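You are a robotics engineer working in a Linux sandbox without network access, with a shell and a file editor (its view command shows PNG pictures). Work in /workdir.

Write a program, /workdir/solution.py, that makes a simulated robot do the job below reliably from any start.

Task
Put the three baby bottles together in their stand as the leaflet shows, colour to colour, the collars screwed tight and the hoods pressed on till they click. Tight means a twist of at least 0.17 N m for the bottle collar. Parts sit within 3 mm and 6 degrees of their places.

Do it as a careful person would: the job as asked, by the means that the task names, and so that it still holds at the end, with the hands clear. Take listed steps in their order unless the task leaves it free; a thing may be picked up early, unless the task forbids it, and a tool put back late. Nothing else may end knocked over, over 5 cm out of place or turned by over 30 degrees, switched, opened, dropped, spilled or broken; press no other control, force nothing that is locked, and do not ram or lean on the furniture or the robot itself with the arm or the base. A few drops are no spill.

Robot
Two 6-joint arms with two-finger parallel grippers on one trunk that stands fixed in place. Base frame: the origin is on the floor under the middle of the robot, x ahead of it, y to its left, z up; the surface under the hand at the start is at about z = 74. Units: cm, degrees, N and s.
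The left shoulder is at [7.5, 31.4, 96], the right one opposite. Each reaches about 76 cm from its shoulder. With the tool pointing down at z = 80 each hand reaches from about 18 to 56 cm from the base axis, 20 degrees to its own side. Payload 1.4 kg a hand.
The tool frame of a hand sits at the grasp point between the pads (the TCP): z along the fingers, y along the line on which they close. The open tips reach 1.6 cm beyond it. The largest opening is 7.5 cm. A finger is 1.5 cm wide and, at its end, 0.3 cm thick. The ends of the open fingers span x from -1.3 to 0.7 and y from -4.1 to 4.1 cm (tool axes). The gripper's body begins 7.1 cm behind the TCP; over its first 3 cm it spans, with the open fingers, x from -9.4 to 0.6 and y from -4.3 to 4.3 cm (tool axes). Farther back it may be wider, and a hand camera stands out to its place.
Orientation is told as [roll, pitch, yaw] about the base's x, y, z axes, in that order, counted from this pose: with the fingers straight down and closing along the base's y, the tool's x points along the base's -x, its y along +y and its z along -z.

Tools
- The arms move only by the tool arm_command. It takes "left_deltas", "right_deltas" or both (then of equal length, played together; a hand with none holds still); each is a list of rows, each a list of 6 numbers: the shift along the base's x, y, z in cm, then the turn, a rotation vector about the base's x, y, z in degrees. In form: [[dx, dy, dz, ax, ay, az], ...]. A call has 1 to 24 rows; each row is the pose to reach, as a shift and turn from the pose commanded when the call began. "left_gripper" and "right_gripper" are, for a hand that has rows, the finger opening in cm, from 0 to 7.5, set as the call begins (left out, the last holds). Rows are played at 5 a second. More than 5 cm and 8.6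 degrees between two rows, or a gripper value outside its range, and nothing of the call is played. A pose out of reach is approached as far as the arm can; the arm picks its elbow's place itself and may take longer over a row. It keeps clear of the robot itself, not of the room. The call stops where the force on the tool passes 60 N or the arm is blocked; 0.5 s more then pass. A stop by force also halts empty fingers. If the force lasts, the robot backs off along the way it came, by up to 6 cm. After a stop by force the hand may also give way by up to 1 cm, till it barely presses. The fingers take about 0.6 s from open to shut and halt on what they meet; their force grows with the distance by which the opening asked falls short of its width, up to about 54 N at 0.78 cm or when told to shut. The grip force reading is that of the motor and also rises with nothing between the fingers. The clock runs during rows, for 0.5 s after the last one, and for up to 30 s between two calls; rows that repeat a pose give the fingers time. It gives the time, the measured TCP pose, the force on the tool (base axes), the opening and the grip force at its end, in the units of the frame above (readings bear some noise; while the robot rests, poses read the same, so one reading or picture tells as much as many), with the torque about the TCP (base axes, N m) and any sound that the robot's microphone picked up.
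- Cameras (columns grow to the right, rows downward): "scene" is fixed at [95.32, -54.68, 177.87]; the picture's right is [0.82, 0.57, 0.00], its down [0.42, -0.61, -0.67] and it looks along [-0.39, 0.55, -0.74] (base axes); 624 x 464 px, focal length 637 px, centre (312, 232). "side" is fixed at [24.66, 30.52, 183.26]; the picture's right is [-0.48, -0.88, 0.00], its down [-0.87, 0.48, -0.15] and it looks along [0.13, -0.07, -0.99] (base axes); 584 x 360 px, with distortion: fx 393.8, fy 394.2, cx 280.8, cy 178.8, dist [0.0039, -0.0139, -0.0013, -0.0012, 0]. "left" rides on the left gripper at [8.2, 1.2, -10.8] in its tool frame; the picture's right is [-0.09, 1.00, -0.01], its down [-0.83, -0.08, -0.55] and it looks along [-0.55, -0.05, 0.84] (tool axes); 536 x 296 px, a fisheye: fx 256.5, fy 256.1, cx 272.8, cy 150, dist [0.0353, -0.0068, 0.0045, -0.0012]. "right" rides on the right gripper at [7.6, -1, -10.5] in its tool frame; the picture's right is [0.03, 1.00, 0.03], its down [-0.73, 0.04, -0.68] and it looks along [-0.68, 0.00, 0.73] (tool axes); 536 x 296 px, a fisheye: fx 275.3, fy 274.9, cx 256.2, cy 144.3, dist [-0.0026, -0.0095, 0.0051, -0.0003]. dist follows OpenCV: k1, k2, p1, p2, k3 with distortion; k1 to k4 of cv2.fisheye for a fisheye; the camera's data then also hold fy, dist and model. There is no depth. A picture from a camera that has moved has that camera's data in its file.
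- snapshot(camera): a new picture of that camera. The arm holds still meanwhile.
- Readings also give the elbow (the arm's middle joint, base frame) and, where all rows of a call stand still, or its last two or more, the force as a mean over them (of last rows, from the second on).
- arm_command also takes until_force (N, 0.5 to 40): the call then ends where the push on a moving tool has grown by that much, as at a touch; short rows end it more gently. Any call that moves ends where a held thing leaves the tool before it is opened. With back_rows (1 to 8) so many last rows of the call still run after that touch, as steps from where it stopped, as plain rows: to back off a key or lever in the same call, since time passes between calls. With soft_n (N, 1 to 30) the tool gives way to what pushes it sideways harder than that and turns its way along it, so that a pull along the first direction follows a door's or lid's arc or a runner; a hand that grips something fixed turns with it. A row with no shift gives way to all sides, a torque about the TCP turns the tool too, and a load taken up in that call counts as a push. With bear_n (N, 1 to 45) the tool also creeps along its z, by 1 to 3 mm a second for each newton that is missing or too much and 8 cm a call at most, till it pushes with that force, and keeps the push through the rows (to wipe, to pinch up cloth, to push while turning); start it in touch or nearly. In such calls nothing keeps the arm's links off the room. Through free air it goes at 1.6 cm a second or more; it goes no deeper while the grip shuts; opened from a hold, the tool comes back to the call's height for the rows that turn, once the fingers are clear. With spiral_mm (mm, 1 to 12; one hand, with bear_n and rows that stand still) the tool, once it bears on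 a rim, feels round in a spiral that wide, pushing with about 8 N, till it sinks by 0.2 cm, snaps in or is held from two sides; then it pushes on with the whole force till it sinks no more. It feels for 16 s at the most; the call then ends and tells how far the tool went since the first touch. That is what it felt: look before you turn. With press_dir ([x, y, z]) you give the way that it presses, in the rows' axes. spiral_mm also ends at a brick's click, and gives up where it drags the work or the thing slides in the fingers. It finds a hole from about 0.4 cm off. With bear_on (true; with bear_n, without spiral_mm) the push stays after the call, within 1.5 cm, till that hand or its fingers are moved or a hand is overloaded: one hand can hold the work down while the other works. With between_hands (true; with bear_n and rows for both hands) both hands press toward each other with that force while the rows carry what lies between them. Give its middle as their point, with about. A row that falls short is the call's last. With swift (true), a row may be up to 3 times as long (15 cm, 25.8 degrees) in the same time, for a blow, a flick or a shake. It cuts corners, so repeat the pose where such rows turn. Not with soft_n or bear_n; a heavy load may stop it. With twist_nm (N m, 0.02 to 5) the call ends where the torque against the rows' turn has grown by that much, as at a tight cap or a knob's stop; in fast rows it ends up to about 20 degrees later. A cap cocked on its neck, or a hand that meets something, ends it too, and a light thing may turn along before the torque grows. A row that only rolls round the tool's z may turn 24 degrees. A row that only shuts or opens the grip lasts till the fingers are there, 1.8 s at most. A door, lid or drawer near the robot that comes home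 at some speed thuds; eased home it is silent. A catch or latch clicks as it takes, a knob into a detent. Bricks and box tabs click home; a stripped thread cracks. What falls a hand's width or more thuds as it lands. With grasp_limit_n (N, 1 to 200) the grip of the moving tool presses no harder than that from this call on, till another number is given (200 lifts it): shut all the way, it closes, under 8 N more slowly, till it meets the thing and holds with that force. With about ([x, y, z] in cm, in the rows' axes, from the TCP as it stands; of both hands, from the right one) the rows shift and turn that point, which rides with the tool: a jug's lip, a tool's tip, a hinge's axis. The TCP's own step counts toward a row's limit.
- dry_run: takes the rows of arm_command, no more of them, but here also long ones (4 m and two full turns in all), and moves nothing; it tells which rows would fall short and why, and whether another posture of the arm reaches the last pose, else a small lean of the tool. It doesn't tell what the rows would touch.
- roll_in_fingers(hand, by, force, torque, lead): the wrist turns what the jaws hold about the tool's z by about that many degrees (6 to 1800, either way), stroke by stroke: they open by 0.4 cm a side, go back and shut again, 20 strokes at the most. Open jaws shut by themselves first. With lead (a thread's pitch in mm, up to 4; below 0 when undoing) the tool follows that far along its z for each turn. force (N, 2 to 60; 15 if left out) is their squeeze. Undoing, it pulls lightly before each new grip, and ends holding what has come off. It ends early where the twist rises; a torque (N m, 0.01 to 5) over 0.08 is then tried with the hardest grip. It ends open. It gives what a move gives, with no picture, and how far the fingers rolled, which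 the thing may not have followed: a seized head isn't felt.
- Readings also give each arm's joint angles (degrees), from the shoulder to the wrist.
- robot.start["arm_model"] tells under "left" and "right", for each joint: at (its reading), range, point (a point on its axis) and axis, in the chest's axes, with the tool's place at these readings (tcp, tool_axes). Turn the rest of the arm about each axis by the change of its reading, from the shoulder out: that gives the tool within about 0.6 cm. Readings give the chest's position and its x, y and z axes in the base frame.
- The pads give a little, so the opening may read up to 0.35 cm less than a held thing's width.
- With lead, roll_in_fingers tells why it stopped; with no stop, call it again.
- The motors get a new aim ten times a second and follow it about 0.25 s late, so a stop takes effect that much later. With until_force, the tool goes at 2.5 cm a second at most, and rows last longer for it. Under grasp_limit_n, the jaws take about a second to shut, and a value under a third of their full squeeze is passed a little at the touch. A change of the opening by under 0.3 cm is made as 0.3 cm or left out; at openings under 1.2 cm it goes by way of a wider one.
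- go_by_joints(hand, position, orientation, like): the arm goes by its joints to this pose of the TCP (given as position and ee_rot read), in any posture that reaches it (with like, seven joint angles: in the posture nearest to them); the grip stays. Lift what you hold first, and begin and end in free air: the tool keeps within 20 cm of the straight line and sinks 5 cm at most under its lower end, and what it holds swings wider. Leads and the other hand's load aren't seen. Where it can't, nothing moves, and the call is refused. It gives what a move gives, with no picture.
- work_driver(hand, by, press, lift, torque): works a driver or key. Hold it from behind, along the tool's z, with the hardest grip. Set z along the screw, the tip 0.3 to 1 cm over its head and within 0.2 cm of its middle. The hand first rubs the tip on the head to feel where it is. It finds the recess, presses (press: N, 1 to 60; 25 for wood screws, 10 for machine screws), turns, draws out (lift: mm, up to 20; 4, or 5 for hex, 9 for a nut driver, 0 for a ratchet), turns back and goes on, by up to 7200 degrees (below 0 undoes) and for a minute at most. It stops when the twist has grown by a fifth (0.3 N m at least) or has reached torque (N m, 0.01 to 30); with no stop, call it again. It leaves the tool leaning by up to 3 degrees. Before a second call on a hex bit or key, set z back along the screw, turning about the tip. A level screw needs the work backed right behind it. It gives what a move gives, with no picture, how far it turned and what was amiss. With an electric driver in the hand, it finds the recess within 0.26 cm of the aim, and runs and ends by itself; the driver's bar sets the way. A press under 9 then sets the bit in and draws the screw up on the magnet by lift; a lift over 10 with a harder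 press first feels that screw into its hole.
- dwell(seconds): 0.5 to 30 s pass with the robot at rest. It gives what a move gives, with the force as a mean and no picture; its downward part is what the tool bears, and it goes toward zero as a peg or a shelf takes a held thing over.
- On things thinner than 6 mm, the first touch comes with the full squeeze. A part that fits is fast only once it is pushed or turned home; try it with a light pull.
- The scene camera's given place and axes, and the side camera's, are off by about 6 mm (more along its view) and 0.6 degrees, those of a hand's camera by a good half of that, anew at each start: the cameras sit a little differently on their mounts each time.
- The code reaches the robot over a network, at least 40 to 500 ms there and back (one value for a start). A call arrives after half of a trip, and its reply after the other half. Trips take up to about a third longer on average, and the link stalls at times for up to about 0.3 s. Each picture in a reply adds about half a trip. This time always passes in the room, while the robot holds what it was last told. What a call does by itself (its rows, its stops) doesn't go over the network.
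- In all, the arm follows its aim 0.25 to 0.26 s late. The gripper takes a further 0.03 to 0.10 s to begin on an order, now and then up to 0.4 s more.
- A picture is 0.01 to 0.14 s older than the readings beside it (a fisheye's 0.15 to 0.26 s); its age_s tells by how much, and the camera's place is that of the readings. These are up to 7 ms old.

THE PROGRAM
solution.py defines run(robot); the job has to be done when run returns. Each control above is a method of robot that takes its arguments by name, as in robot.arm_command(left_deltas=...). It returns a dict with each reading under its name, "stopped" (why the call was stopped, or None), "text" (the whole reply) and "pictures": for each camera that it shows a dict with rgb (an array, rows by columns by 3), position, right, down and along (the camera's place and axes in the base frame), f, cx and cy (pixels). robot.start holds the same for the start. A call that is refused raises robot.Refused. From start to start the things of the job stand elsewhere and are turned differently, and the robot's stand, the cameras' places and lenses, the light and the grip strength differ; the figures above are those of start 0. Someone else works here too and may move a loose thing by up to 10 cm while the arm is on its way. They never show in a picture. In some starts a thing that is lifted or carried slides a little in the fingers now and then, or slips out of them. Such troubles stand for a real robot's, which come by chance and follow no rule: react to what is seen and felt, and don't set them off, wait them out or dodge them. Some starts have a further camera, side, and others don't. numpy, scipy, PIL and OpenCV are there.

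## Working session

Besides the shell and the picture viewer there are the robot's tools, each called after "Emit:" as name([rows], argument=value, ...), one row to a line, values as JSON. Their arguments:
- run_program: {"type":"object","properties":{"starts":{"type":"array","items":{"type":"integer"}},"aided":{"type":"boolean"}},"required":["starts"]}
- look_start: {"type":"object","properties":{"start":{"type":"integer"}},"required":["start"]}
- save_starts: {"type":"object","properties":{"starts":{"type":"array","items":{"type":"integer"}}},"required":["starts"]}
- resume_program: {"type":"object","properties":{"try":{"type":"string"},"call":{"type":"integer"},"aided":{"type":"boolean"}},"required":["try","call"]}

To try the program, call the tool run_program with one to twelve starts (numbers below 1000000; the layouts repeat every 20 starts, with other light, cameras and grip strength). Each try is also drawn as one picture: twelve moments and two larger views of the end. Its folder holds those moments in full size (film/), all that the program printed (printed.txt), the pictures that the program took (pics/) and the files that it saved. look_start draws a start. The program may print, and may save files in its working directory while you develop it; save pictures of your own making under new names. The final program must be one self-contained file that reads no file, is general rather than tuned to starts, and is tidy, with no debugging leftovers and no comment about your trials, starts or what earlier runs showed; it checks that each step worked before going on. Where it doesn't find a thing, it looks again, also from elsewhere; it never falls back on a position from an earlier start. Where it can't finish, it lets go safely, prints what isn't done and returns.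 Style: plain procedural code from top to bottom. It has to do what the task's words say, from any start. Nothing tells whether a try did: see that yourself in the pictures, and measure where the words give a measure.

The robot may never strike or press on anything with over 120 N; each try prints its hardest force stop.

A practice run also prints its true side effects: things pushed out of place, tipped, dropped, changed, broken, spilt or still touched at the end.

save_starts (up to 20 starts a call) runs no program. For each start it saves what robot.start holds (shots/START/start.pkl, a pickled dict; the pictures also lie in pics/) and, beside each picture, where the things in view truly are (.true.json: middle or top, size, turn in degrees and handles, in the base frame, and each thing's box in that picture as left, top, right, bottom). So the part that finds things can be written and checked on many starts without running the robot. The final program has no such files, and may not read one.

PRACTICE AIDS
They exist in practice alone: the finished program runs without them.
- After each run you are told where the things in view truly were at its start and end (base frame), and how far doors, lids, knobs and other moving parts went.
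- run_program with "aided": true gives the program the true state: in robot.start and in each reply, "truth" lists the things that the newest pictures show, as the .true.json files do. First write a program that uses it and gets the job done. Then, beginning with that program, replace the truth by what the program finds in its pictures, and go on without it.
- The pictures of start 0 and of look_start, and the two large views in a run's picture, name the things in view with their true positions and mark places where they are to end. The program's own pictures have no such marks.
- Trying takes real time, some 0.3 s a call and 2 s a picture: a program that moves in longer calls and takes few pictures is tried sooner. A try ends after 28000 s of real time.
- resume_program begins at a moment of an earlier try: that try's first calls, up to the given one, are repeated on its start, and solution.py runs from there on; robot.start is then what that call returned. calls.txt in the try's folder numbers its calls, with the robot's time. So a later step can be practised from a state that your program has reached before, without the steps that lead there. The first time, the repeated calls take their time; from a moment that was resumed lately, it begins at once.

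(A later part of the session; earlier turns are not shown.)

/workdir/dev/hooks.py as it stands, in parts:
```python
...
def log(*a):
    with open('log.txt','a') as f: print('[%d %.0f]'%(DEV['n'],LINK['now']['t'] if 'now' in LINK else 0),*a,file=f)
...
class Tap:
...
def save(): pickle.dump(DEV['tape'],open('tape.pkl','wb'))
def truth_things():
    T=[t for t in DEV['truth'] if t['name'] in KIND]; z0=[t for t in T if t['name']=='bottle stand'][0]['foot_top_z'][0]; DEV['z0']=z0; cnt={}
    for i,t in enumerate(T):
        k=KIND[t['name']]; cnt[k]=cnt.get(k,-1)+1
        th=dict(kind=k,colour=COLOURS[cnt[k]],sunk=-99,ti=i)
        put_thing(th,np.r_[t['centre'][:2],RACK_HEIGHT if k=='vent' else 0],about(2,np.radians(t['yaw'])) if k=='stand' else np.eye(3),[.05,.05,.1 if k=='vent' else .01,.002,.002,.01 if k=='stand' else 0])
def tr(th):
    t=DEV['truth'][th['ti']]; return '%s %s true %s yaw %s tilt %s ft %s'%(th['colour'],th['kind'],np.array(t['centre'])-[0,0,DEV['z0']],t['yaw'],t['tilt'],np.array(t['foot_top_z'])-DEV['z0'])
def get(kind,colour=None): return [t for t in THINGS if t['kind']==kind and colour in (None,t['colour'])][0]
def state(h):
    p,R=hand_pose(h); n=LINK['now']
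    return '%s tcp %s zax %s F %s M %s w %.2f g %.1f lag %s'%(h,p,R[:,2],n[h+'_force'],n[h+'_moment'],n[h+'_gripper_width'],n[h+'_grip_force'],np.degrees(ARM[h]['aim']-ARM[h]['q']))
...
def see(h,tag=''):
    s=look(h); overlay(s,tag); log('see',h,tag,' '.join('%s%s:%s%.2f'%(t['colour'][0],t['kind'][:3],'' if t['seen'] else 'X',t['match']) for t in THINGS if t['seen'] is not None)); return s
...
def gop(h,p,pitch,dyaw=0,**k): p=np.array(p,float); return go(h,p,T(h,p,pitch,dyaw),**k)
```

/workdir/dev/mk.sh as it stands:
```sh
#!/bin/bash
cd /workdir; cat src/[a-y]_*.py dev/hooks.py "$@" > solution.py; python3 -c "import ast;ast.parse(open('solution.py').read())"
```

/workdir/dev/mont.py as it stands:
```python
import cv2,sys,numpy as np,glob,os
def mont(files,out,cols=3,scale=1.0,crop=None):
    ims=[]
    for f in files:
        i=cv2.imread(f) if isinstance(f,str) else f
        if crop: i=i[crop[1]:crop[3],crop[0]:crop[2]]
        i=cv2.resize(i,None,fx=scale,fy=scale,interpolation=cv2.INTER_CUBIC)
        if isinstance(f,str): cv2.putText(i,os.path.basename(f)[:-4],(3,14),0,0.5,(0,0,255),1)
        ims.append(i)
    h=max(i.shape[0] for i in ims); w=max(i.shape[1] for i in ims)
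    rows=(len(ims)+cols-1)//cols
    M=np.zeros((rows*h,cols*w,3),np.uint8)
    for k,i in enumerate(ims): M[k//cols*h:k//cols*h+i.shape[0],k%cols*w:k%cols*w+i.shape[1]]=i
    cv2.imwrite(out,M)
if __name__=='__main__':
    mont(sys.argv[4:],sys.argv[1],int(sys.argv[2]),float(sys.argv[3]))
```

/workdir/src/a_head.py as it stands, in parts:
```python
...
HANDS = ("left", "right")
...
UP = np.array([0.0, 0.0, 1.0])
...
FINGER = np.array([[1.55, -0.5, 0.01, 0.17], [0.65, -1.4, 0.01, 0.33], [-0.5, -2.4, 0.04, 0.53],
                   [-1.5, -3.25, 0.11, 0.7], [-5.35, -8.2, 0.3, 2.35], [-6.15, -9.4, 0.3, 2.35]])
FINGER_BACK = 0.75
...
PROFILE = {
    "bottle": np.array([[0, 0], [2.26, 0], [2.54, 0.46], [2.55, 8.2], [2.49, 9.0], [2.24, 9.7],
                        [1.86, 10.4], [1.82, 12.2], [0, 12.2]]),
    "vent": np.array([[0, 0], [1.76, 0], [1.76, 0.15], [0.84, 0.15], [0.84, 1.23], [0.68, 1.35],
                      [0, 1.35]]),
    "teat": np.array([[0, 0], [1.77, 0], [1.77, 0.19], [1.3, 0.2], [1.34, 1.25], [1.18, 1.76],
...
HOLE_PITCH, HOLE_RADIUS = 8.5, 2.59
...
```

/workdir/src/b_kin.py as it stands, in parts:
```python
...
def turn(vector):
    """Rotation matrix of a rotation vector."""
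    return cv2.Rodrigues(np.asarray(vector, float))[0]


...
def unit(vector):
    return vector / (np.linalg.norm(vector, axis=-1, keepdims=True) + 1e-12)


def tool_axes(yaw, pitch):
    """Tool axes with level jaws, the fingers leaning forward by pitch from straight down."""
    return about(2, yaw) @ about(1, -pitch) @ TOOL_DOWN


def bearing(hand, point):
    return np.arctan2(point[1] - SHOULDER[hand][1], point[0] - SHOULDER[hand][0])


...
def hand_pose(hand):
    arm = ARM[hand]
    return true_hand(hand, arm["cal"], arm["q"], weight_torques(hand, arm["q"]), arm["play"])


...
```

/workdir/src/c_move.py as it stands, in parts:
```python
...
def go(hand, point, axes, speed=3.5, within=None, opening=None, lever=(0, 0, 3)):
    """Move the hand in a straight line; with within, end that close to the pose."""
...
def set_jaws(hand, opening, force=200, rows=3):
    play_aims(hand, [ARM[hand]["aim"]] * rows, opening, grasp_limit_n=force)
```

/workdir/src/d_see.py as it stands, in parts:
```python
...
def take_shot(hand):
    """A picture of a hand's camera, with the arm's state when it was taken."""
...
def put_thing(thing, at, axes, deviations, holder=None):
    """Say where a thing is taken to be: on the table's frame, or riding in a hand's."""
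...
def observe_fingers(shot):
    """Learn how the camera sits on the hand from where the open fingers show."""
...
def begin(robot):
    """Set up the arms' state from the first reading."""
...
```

View /workdir/start0/pics/000_scene.png

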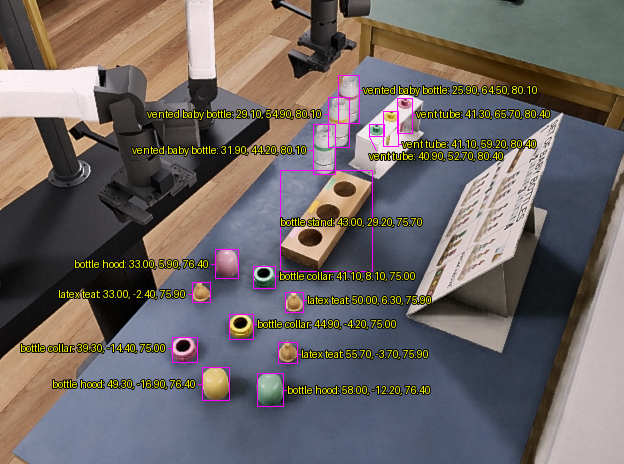

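```bash
cd /workdir && cat > src/e_hold.py <<'EOF'
# ================================================================ holding

# Per kind: the fingertips' height on the part, its width there, the opening to come with, the squeeze.
GRIP = {"bottle": (7.0, 5.1, 7.5, 25), "vent": (0.35, 1.68, 4.0, 25), "teat": (0.45, 2.66, 5.0, 10),
        "collar": (0.3, 4.55, 6.6, 30), "hood": (1.2, 4.6, 6.6, 25)}
PAD = np.array([-0.1, 0.0, 0.8])  # where a held part's axis crosses the pads, in the tool frame


def grasp_pose(kind, at, yaw, pitch):
    """The hand's pose that takes an upright part standing at this place."""
    axes = tool_axes(yaw, pitch)
    corners = np.array([[x, 0, FINGER[0, 0]] for x in (FINGER[0, 1], FINGER_BACK)])
    drop = -((corners - PAD) @ axes[2]).min()
    return at + (GRIP[kind][0] + drop) * UP - axes @ PAD, axes


def world_pose(thing):
    """A thing's origin and axes in the table frame, whether or not it is held."""
    if thing["holder"] is None:
        return thing["at"], thing["axes"]
    point, axes = hand_pose(thing["holder"])
    return point + axes @ thing["at"], axes @ thing["axes"]


def swing(start, end):
    """The smallest rotation that takes one direction to another."""
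    normal = np.cross(start, end)
    return turn(unit(normal) * np.arctan2(np.linalg.norm(normal), start @ end))


def hold(hand, thing):
    """From now on the thing rides in the hand, centred between the pads."""
    point, axes = hand_pose(hand)
    at, own = axes.T @ (thing["at"] - point), axes.T @ thing["axes"]
    own = swing(own[:, 2], unit(own[:, 2] * [1, 0, 1])) @ own
    put_thing(thing, at * [1, 0, 1], own, [0.12, 0.1, 0.12, 0.012, 0.02, 0.012], hand)


def carry_pose(thing, at, yaw, pitch):
    """The hand's pose that has the held thing upright at this place."""
    axes = tool_axes(yaw, pitch)
    axes = swing(axes @ thing["axes"][:, 2], UP) @ axes
    return at - axes @ thing["at"], axes


EOF
cat > dev/e2.py <<'EOF'
def hole(i):
    s=get('stand'); k=(i-1)*(1 if s['axes'][1,0]<0 else -1); return s['at']+s['axes'][:,0]*k*HOLE_PITCH
def rise(h,z,**k):
    p,R=hand_pose(h); p=p.copy(); p[2]=z; return go(h,p,R,**k)
def xpick(h,th,pitch,dyaw=0,lift=3,travel=22):
    k=th['kind']; yaw=bearing(h,th['at'])+np.radians(dyaw); pitch=np.radians(pitch)
    top=PROFILE[k][:,1].max()-GRIP[k][0]+1.0
    p,R=grasp_pose(k,th['at'],yaw,pitch)
    go(h,np.r_[p[:2],max(travel,p[2]+top)],R,opening=GRIP[k][2]); see(h,k+'_over')
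    p,R=grasp_pose(k,th['at'],yaw,pitch); go(h,p+top*UP,R); see(h,k+'_pre')
    p,R=grasp_pose(k,th['at'],yaw,pitch); go(h,p+top*UP,R,within=.2); go(h,p,R,speed=1.5,within=.1); see(h,k+'_at'); log('at',hand_pose(h)[0]-p,state(h),tr(th))
    set_jaws(h,0,GRIP[k][3],rows=7); log('shut',state(h),tr(th))
    hold(h,th); log('held',th['at'],th['axes'][:,2]); see(h,k+'_shut'); log('held',th['at'],th['axes'][:,2])
    go(h,p+lift*UP,R,speed=1.5); see(h,k+'_lift'); log('held',th['at'],th['axes'][:,2],'world',world_pose(th)[0],tr(th),state(h))
def xplace(h,th,seat,pitch,heights,dyaw=0,travel=None):
    k=th['kind']; yaw=bearing(h,seat())+np.radians(dyaw); pitch=np.radians(pitch)
    if travel: go(h,*carry_pose(th,np.r_[seat()[:2],travel],yaw,pitch)); see(h,k+'_travel')
    for i,z in enumerate(heights):
        go(h,*carry_pose(th,seat()+z*UP,yaw,pitch),speed=1.5,within=.07 if i<2 else None,lever=th['at']); see(h,k+'_z%.1f'%z)
        a,A=world_pose(th); log('z',z,'est',a-seat(),A[:,2],'in hand',th['at'],th['axes'][:,2],'\n      ',tr(th),'seat',seat(),'\n      ',state(h))
def xfree(h,th,seat,up=5):
    k=th['kind']; set_jaws(h,GRIP[k][2],rows=5); log('open',tr(th),state(h))
    put_thing(th,seat(),np.eye(3),[.1,.1,.15,.02,.02,0]); see(h,k+'_open')
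    rise(h,hand_pose(h)[0][2]+up,speed=1.5); see(h,k+'_free'); log('free',th['at'],th['axes'][:,2],tr(th),tr(get('stand')))
def start(robot):
    begin(Tap(robot)); truth_things()
    for h in HANDS: s=take_shot(h); log('fingers',observe_fingers(s))
def run(robot):
  try:
    start(robot); h='left'
    gop('right',[28,-25,24],5)
    gop('left',[30,45,24],5); see('left')
    gop('left',[34,22,22],0,30); see('left')
    gop('left',[34,22,22],15,-30); see('left')
    b=get('bottle','green'); xpick(h,b,5,lift=6)
    seat=lambda: hole(0)+0.0*UP
    xplace(h,b,seat,5,[5,3.8,3,2,1,0.3,-0.3],travel=6); xfree(h,b,seat,8); b['sunk']=3.4
    v=get('vent','green'); rise(h,19); xpick(h,v,15,lift=3,travel=19)
    rise(h,23.5); see(h,'vent_high'); log(tr(v))
    seat=lambda: b['at']+12.2*UP
    xplace(h,v,seat,15,[9.5,8.5,5,2,1,0.4,0,-0.4],travel=22); xfree(h,v,seat,5)
    t=get('teat','yellow'); xpick(h,t,5,travel=19); rise(h,20)
    seat=lambda: b['at']+12.35*UP
    xplace(h,t,seat,5,[2.5,1.6,1,0.4,0,-0.4],travel=17); xfree(h,t,seat,5)
    log('DONE')
  finally: save()
EOF
bash dev/mk.sh dev/e2.py
```

```text
(no output)
```

Emit:
run_program(starts=[0], aided=true)

```text
start 0: the program ran to its end; ended at 115 s after 136 calls; force stops 0; side effects: none; picture: runs/008_start0/film.png
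truly, at the start (base frame, cm): bottle stand middle [43.0, 29.2, 75.7], turned -83.0 degrees; vented baby bottle middle [31.9, 44.2, 80.1], turned -93.0 degrees; vent tube middle [40.9, 52.7, 80.4], turned 99.0 degrees; latex teat middle [55.7, -3.7, 75.9], turned -58.0 degrees; vented baby bottle middle [29.1, 54.9, 80.1], turned -68.0 degrees; vent tube middle [41.1, 59.2, 80.4], turned 161.0 degrees; latex teat middle [33.0, -2.4, 75.9], turned -85.0 degrees; vented baby bottle middle [25.9, 64.5, 80.1], turned -68.0 degrees; vent tube middle [41.3, 65.7, 80.4], turned -18.0 degrees; latex teat middle [50.0, 6.3, 75.9], turned -71.0 degrees; bottle collar middle [41.1, 8.1, 75.0], turned -64.0 degrees; bottle hood middle [58.0, -12.2, 76.4], turned -104.0 degrees; bottle collar middle [44.9, -4.2, 75.0], turned -93.0 degrees; bottle hood middle [49.3, -16.9, 76.4], turned -123.0 degrees; bottle collar middle [39.3, -14.4, 75.0], turned -68.0 degrees; bottle hood middle [33.0, 5.9, 76.4], turned -90.0 degrees
truly, at the end (base frame, cm): bottle stand middle [43.0, 29.2, 75.7], turned -83.0 degrees; vented baby bottle middle [42.1, 37.6, 80.9], turned -104.0 degrees; vent tube middle [42.1, 37.5, 83.4], turned 77.0 degrees; latex teat middle [55.7, -3.7, 75.9], turned -58.0 degrees; vented baby bottle middle [29.1, 54.9, 80.1], turned -68.0 degrees; vent tube middle [41.1, 59.2, 80.4], turned 161.0 degrees; latex teat middle [54.2, 36.1, 75.1], turned 12.0 degrees; vented baby bottle middle [25.9, 64.5, 80.1], turned -68.0 degrees; vent tube middle [41.3, 65.7, 80.4], turned -18.0 degrees; latex teat middle [50.0, 6.3, 75.9], turned -71.0 degrees; bottle collar middle [41.1, 8.1, 75.0], turned -64.0 degrees; bottle hood middle [58.0, -12.2, 76.4], turned -104.0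 degrees; bottle collar middle [44.9, -4.2, 75.0], turned -93.0 degrees; bottle hood middle [49.3, -16.9, 76.4], turned -123.0 degrees; bottle collar middle [39.3, -14.4, 75.0], turned -68.0 degrees; bottle hood middle [33.0, 5.9, 76.4], turned -90.0 degrees
```

```bash
cd /workdir && cut -c1-230 runs/008_start0/log.txt | grep -v ' see ' ; ls runs/008_start0/ov
```

```text
[1 0] fingers 0.94375
[2 0] fingers 0.95
[19 19] at [-0.02  0.05 -0.1 ] left tcp [31.73 44.17  8.51] zax [ 0.07  0.04 -1.  ] F [2.6, 0.3, 0.2] M [-0.05, 0.02, -0.01] w 7.51 g 0.1 lag [ 0.07 -0.74  0.47 -0.51  0.43  0.31] green bottle true [31.9 44.2  6.1] yaw -93.0 tilt 
[20 23] shut left tcp [31.73 44.2   8.45] zax [ 0.07  0.05 -1.  ] F [0.9, 0.8, 0.3] M [0.01, 0.01, 0.03] w 4.88 g 23.6 lag [ 0.06 -0.55  0.09 -0.02  0.3   0.02] green bottle true [31.8 44.2  6.1] yaw -93.0 tilt 0 ft [ 0.  12.2]
[20 23] held [ 0.61 -0.    8.43] [-0.08  0.   -1.  ]
[21 23] held [ 0.58 -0.06  8.59] [-0.11  0.   -0.99]
[23 25] held [ 0.58 -0.07  8.62] [-0.12  0.   -0.99] world [31.85 44.16  5.75] green bottle true [31.7 44.1 12. ] yaw -94.0 tilt 0 ft [ 5.9 18.2] left tcp [31.7  44.13 14.39] zax [ 0.07  0.04 -1.  ] F [-0.2, 0.2, -3.6] M [0.06, -0
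[33 32] z 5 est [-0.07 -0.08  4.99] [0. 0. 1.] in hand [ 0.6  -0.07  8.63] [-0.12  0.   -0.99] 
       green bottle true [41.7 37.6 11.3] yaw -111.0 tilt 2 ft [ 5.1 17.5] seat [42.02 37.68  0.  ] 
       left tcp [41.5  37.57 13.63] zax [ 0.12  0.03 -0.99] F [-2.5, -0.5, -2.1] M [0.01, 0.0, 0.0] w 4.88 g 24.0 lag [-0.23 -0.81 -0.57 -0.41 -0.11  0.35]
[41 38] z 3.8 est [-0.08 -0.    3.91] [ 0. -0.  1.] in hand [ 0.61 -0.07  8.63] [-0.12  0.   -0.99] 
       green bottle true [41.7 37.6 10.2] yaw -111.0 tilt 2 ft [ 4.  16.4] seat [42.01 37.68  0.  ] 
       left tcp [41.48 37.62 12.56] zax [ 0.12  0.03 -0.99] F [-1.2, 0.3, -0.6] M [0.01, -0.05, 0.01] w 4.88 g 23.5 lag [-0.01  0.75 -0.5   0.3   0.25 -0.07]
[43 39] z 3 est [ 0.08 -0.07  3.1 ] [-0.  0.  1.] in hand [ 0.61 -0.08  8.64] [-0.13  0.   -0.99] 
       green bottle true [41.8 37.6  9.3] yaw -111.0 tilt 2 ft [ 3.1 15.5] seat [42.01 37.68  0.  ] 
       left tcp [41.58 37.58 11.75] zax [ 0.13  0.03 -0.99] F [-4.4, -1.2, -0.3] M [0.01, -0.02, -0.06] w 4.88 g 23.7 lag [ 0.15  0.7   0.15 -0.26 -0.22  0.49]
[45 40] z 2 est [-0.05 -0.05  2.07] [-0.  0.  1.] in hand [ 0.61 -0.08  8.64] [-0.13  0.   -0.99] 
       green bottle true [41.7 37.6  8.3] yaw -111.0 tilt 2 ft [ 2.1 14.6] seat [42.02 37.68  0.  ] 
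       left tcp [41.48 37.59 10.71] zax [ 0.12  0.03 -0.99] F [-2.8, -0.6, 1.8] M [-0.04, 0.07, -0.07] w 4.88 g 23.6 lag [ 0.02  0.73  0.42 -0.45  0.47  0.58]
[47 42] z 1 est [-0.03 -0.04  1.06] [0. 0. 1.] in hand [ 0.61 -0.08  8.63] [-0.13  0.   -0.99] 
       green bottle true [41.7 37.6  7.3] yaw -111.0 tilt 2 ft [ 1.1 13.6] seat [42.02 37.68 -0.  ] 
       left tcp [41.52 37.6   9.7 ] zax [ 0.12  0.03 -0.99] F [1.8, 0.1, 1.5] M [-0.04, 0.1, -0.05] w 4.88 g 23.7 lag [ 0.01  0.47  0.59 -0.62  0.51  0.46]
[49 43] z 0.3 est [-0.01 -0.04  0.67] [-0.  0.  1.] in hand [ 0.61 -0.08  8.63] [-0.13  0.   -0.99] 
       green bottle true [41.8 37.6  7. ] yaw -111.0 tilt 2 ft [ 0.7 13.2] seat [42.02 37.68 -0.  ] 
       left tcp [41.52 37.6   9.31] zax [ 0.12  0.03 -0.99] F [0.4, 0.2, 2.8] M [-0.06, 0.09, 0.0] w 4.88 g 24.0 lag [-0.    0.97  0.67 -1.02  0.59  0.1 ]
[51 44] z -0.3 est [-0.   -0.02  0.66] [-0. -0.  1.] in hand [ 0.61 -0.08  8.63] [-0.13  0.   -0.99] 
       green bottle true [41.8 37.6  7. ] yaw -110.0 tilt 2 ft [ 0.7 13.2] seat [42.02 37.68 -0.  ] 
       left tcp [41.53 37.61  9.3 ] zax [ 0.12  0.03 -0.99] F [1.4, 0.0, 6.4] M [-0.03, 0.2, -0.04] w 4.88 g 23.9 lag [ 0.    1.52  1.2  -2.12  0.44  0.28]
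[52 46] open green bottle true [42.1 37.6  6.9] yaw -110.0 tilt 0 ft [ 0.8 13. ] left tcp [41.64 37.63  8.94] zax [ 0.13  0.03 -0.99] F [0.9, -0.9, 2.7] M [-0.02, 0.07, -0.03] w 7.49 g 0.0 lag [ 0.04  1.22  0.79 -1.1   0.43  0.24]
[55 48] free [42.08 37.68  0.47] [0.02 0.   1.  ] green bottle true [42.1 37.6  6.9] yaw -110.0 tilt 0 ft [ 0.8 13. ] green stand true [43.  29.2  1.7] yaw -83.0 tilt 0 ft [0.  3.4]
[64 55] at [ 0.02  0.03 -0.04] left tcp [40.63 52.6  11.98] zax [ 0.22  0.14 -0.97] F [0.5, 1.9, 2.8] M [-0.03, 0.09, -0.02] w 3.98 g 0.0 lag [-0.33  0.75  0.49 -0.56 -0.18  0.28] green vent true [40.9 52.7  6.4] yaw 99.0 tilt 0 f
[65 58] shut left tcp [40.69 52.54 11.97] zax [ 0.22  0.14 -0.97] F [-2.8, -1.9, 1.8] M [0.02, 0.06, -0.05] w 1.55 g 23.9 lag [-0.21  0.77  0.42 -0.42 -0.19  0.26] green vent true [41.1 52.7  6.4] yaw 101.0 tilt 0 ft [ 1.5 11.4]
[65 58] held [0.29 0.   1.97] [-0.26 -0.   -0.97]
[66 58] held [ 0.08 -0.12  1.92] [-0.25  0.02 -0.97]
[68 60] held [ 0.08 -0.12  1.92] [-0.25  0.02 -0.97] world [40.9  52.54 12.86] green vent true [40.8 52.6  9.3] yaw 101.0 tilt 0 ft [ 4.3 14.2] left tcp [40.49 52.43 14.73] zax [ 0.21  0.14 -0.97] F [-2.3, -1.1, -2.9] M [0.0, -0.0
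[70 61] green vent true [40.7 52.6 17.7] yaw 101.0 tilt 1 ft [12.7 22.6]
[75 65] z 9.5 est [-0.05 -0.02  9.51] [0.   0.01 1.  ] in hand [ 0.08 -0.12  1.91] [-0.25  0.02 -0.97] 
       green vent true [42.  37.7 18.8] yaw 80.0 tilt 1 ft [13.8 23.8] seat [42.16 37.58 12.9 ] 
       left tcp [41.7  37.57 24.29] zax [ 0.24  0.07 -0.97] F [-0.6, -0.2, -2.7] M [0.12, -0.03, -0.05] w 1.55 g 22.9 lag [-0.26 -1.06 -0.61  0.57 -0.62  0.32]
[80 68] z 8.5 est [-0.02 -0.04  8.55] [-0.  0.  1.] in hand [ 0.08 -0.12  1.91] [-0.25  0.02 -0.97] 
       green vent true [42.1 37.7 17.8] yaw 80.0 tilt 1 ft [12.8 22.8] seat [42.18 37.57 12.87] 
       left tcp [41.75 37.53 23.3 ] zax [ 0.24  0.07 -0.97] F [6.1, 1.8, 3.0] M [-0.06, -0.11, 0.02] w 1.55 g 23.9 lag [-0.1  -0.67  0.47  0.34  0.21  0.1 ]
[82 70] z 5 est [-0.13  0.    5.11] [ 0. -0.  1.] in hand [ 0.08 -0.12  1.91] [-0.25  0.02 -0.97] 
       green vent true [42.  37.8 14.3] yaw 79.0 tilt 2 ft [ 9.3 19.4] seat [42.18 37.58 12.86] 
       left tcp [41.65 37.57 19.84] zax [ 0.24  0.07 -0.97] F [0.5, 0.6, 1.8] M [-0.05, 0.03, 0.0] w 1.55 g 23.4 lag [-0.02  0.61  0.63 -0.86  0.25 -0.22]
[84 71] z 2 est [-0.05  0.    2.1 ] [0. 0. 1.] in hand [ 0.08 -0.12  1.91] [-0.25  0.02 -0.97] 
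       green vent true [42.1 37.7 11.3] yaw 80.0 tilt 1 ft [ 6.3 16.3] seat [42.19 37.58 12.85] 
       left tcp [41.73 37.58 16.83] zax [ 0.24  0.07 -0.97] F [1.0, -0.6, 2.4] M [0.02, 0.1, -0.02] w 1.55 g 23.5 lag [ 0.13  0.56  0.6  -0.76 -0.16  0.5 ]
[86 72] z 1 est [-0.12 -0.    1.04] [0.01 0.   1.  ] in hand [ 0.08 -0.12  1.91] [-0.25  0.02 -0.97] 
       green vent true [42.  37.7 10.3] yaw 80.0 tilt 1 ft [ 5.3 15.3] seat [42.18 37.58 12.86] 
       left tcp [41.67 37.58 15.78] zax [ 0.24  0.07 -0.97] F [0.6, 0.3, 2.8] M [-0.04, 0.12, -0.07] w 1.55 g 23.8 lag [-0.27  0.43  0.73 -0.91  0.52  0.2 ]
[88 73] z 0.4 est [-0.12  0.03  0.49] [0. 0. 1.] in hand [ 0.08 -0.12  1.91] [-0.25  0.02 -0.97] 
       green vent true [42.1 37.8  9.8] yaw 80.0 tilt 1 ft [ 4.7 14.8] seat [42.18 37.58 12.87] 
       left tcp [41.65 37.61 15.24] zax [ 0.24  0.07 -0.97] F [0.1, 0.6, 1.9] M [-0.03, 0.03, -0.03] w 1.55 g 23.2 lag [-0.29  0.73  0.34 -0.61  0.48 -0.32]
[90 74] z 0 est [-0.02 -0.04  0.19] [-0.01  0.01  1.  ] in hand [ 0.06 -0.11  1.93] [-0.24  0.03 -0.97] 
       green vent true [42.1 37.6  9.4] yaw 80.0 tilt 1 ft [ 4.4 14.4] seat [42.17 37.59 12.88] 
       left tcp [41.72 37.53 14.94] zax [ 0.25  0.07 -0.97] F [1.2, 0.1, 1.5] M [-0.03, 0.05, 0.02] w 1.55 g 23.5 lag [-0.25  0.81  0.46 -0.68  0.31  0.05]
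[92 76] z -0.4 est [ 0.04 -0.09  0.18] [-0.02  0.01  1.  ] in hand [ 0.06 -0.1   1.91] [-0.24  0.03 -0.97] 
       green vent true [42.2 37.6  9.4] yaw 80.0 tilt 1 ft [ 4.4 14.4] seat [42.17 37.59 12.88] 
       left tcp [41.78 37.48 14.92] zax [ 0.25  0.07 -0.97] F [-1.4, -0.6, 4.1] M [-0.1, 0.07, -0.07] w 1.55 g 23.7 lag [-0.21  1.44  0.43 -0.69  0.85  0.26]
[93 78] open green vent true [42.3 36.9  9.5] yaw 81.0 tilt 5 ft [ 4.4 14.7] left tcp [41.79 37.48 14.92] zax [ 0.25  0.07 -0.97] F [-2.0, -0.5, 3.1] M [-0.06, 0.06, -0.03] w 3.94 g 0.1 lag [-0.27  1.4   0.48 -0.7   0.86  0.32]
[96 79] free [42.11 37.58 13.02] [0.02 0.03 1.  ] green vent true [42.1 37.5  9.4] yaw 77.0 tilt 0 ft [ 4.5 14.4] green stand true [43.  29.2  1.7] yaw -83.0 tilt 0 ft [0.  3.4]
[107 90] at [-0.07 -0.08 -0.12] left tcp [32.83 -2.41  1.94] zax [ 0.05 -0.07 -1.  ] F [2.4, -3.3, -0.5] M [0.05, 0.01, -0.03] w 5.06 g 0.1 lag [-0.05 -0.76  0.58 -0.57 -0.31  0.05] yellow teat true [33.  -2.4  1.9] yaw -85.0 tilt
[108 93] shut left tcp [32.7  -2.35  1.74] zax [ 0.05 -0.07 -1.  ] F [1.0, -0.3, 0.5] M [0.0, -0.03, -0.01] w 2.27 g 5.7 lag [ 0.   -0.74  0.    0.1  -0.12 -0.01] yellow teat true [33.1 -2.9  1.9] yaw -95.0 tilt 0 ft [0.  3.8]
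[108 93] held [-0.13  0.    1.75] [-0.09 -0.   -1.  ]
[109 93] held [-0.13  0.    1.75] [-0.09 -0.   -1.  ]
[111 95] held [-0.13  0.    1.75] [-0.09 -0.   -1.  ] world [32.95 -2.48  2.95] yellow teat true [33.1 -2.7  4.8] yaw -95.0 tilt 1 ft [2.9 6.8] left tcp [32.78 -2.27  4.69] zax [ 0.05 -0.06 -1.  ] F [-1.8, -0.2, -2.1] M [-0.07, -0
[121 105] z 2.5 est [-0.05  0.09  2.6 ] [-0.  0.  1.] in hand [-0.13  0.    1.75] [-0.09 -0.   -1.  ] 
       yellow teat true [42.4 37.7 17.5] yaw -33.0 tilt 0 ft [15.6 19.4] seat [42.23 37.6  13.  ] 
       left tcp [41.9  37.64 17.34] zax [ 0.08  0.02 -1.  ] F [-2.3, -0.3, -0.9] M [-0.02, -0.02, 0.02] w 2.27 g 6.3 lag [-0.27  0.54 -1.01  0.41  0.37  0.  ]
[124 107] z 1.6 est [-0.08  0.04  1.56] [ 0. -0.  1.] in hand [-0.13  0.    1.75] [-0.09 -0.   -1.  ] 
       yellow teat true [42.4 37.6 16.4] yaw -33.0 tilt 0 ft [14.5 18.4] seat [42.24 37.6  13.  ] 
       left tcp [41.89 37.58 16.3 ] zax [ 0.08  0.02 -1.  ] F [-2.5, -1.2, -0.5] M [-0.04, -0.01, -0.06] w 2.27 g 6.0 lag [-0.31  0.98 -0.61 -0.37  0.31  0.19]
[126 108] z 1 est [ 0.14 -0.    1.3 ] [-0.01  0.    1.  ] in hand [-0.13  0.    1.75] [-0.09 -0.   -1.  ] 
       yellow teat true [42.7 37.6 16.2] yaw -33.0 tilt 1 ft [14.2 18.2] seat [42.25 37.6  13.  ] 
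       left tcp [42.11 37.55 16.03] zax [ 0.09  0.01 -1.  ] F [3.3, 0.2, 5.3] M [0.04, 0.08, 0.03] w 2.27 g 6.3 lag [-0.26  0.77  0.75 -0.55 -0.1  -0.11]
[128 109] z 0.4 est [0.16 0.02 1.18] [-0.01 -0.    1.  ] in hand [-0.13  0.    1.75] [-0.09 -0.   -1.  ] 
       yellow teat true [42.8 37.6 16.2] yaw -34.0 tilt 3 ft [14.1 18.2] seat [42.26 37.6  13.  ] 
       left tcp [42.13 37.56 15.91] zax [ 0.1   0.02 -1.  ] F [2.5, 2.2, 6.9] M [-0.05, -0.02, -0.04] w 2.27 g 6.7 lag [-0.17  1.26  1.1  -1.08  0.4   0.41]
[130 110] z 0 est [ 0.15 -0.    1.06] [-0.01 -0.    1.  ] in hand [-0.13  0.    1.75] [-0.09 -0.   -1.  ] 
       yellow teat true [42.9 37.6 16.1] yaw -34.0 tilt 7 ft [13.9 18.3] seat [42.27 37.61 13.  ] 
       left tcp [42.12 37.54 15.79] zax [ 0.1   0.02 -0.99] F [6.1, 1.0, 9.1] M [0.04, 0.04, -0.04] w 2.29 g 7.0 lag [ 0.02  1.6   1.3  -1.35 -0.01  0.31]
[132 111] z -0.4 est [0.17 0.05 0.96] [-0.02 -0.    1.  ] in hand [-0.13  0.    1.75] [-0.09 -0.   -1.  ] 
       yellow teat true [43.1 37.6 16.1] yaw -34.0 tilt 11 ft [13.7 18.4] seat [42.27 37.6  13.  ] 
       left tcp [42.14 37.59 15.69] zax [ 0.1   0.02 -0.99] F [2.5, -0.7, 6.8] M [0.03, 0.05, 0.01] w 2.29 g 7.2 lag [ 0.23  1.88  1.71 -2.    0.    0.04]
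[133 111]    !! arm_command None ['heard: thud']
[133 113] open yellow teat true [54.1 36.2  1.1] yaw 11.0 tilt 111 ft [-1.9  4.1] left tcp [41.83 37.5  14.78] zax [ 0.09  0.02 -1.  ] F [-1.0, -1.4, 1.6] M [-0.05, 0.09, 0.08] w 4.99 g 0.0 lag [ 0.25  1.3   0.34 -0.94  0.01  0.02
[136 115] free [42.27 37.6  13.  ] [0. 0. 1.] yellow teat true [54.2 36.1  1.1] yaw 12.0 tilt 111 ft [-2.   4.1] green stand true [43.  29.2  1.7] yaw -83.0 tilt 0 ft [0.  3.4]
[136 115] DONE
0005_left_.jpg
0007_left_.jpg
0009_left_.jpg
0011_left_bottle_over.jpg
0013_left_bottle_pre.jpg
0019_left_bottle_at.jpg
0021_left_bottle_shut.jpg
0023_left_bottle_lift.jpg
0025_left_bottle_travel.jpg
0033_left_bottle_z5.0.jpg
0041_left_bottle_z3.8.jpg
0043_left_bottle_z3.0.jpg
0045_left_bottle_z2.0.jpg
0047_left_bottle_z1.0.jpg
0049_left_bottle_z0.3.jpg
0051_left_bottle_z-0.3.jpg
0053_left_bottle_open.jpg
0055_left_bottle_free.jpg
0058_left_vent_over.jpg
0060_left_vent_pre.jpg
0064_left_vent_at.jpg
0066_left_vent_shut.jpg
0068_left_vent_lift.jpg
0070_left_vent_high.jpg
0072_left_vent_travel.jpg
0075_left_vent_z9.5.jpg
0080_left_vent_z8.5.jpg
0082_left_vent_z5.0.jpg
0084_left_vent_z2.0.jpg
0086_left_vent_z1.0.jpg
0088_left_vent_z0.4.jpg
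0090_left_vent_z0.0.jpg
0092_left_vent_z-0.4.jpg
0094_left_vent_open.jpg
0096_left_vent_free.jpg
0098_left_teat_over.jpg
0100_left_teat_pre.jpg
0107_left_teat_at.jpg
0109_left_teat_shut.jpg
0111_left_teat_lift.jpg
0114_left_teat_travel.jpg
0121_left_teat_z2.5.jpg
0124_left_teat_z1.6.jpg
0126_left_teat_z1.0.jpg
0128_left_teat_z0.4.jpg
0130_left_teat_z0.0.jpg
0132_left_teat_z-0.4.jpg
0134_left_teat_open.jpg
0136_left_teat_free.jpg
```

```bash
cd /workdir && python3 dev/mont.py tmp/m.jpg 2 0.9 runs/008_start0/ov/00{13,21,33,55,60,70}*.jpg && python3 dev/mont.py tmp/m2.jpg 2 0.9 runs/008_start0/ov/00{80,84,96}*.jpg runs/008_start0/ov/01{07,21,32}*.jpg
```

```text
(no output)
```

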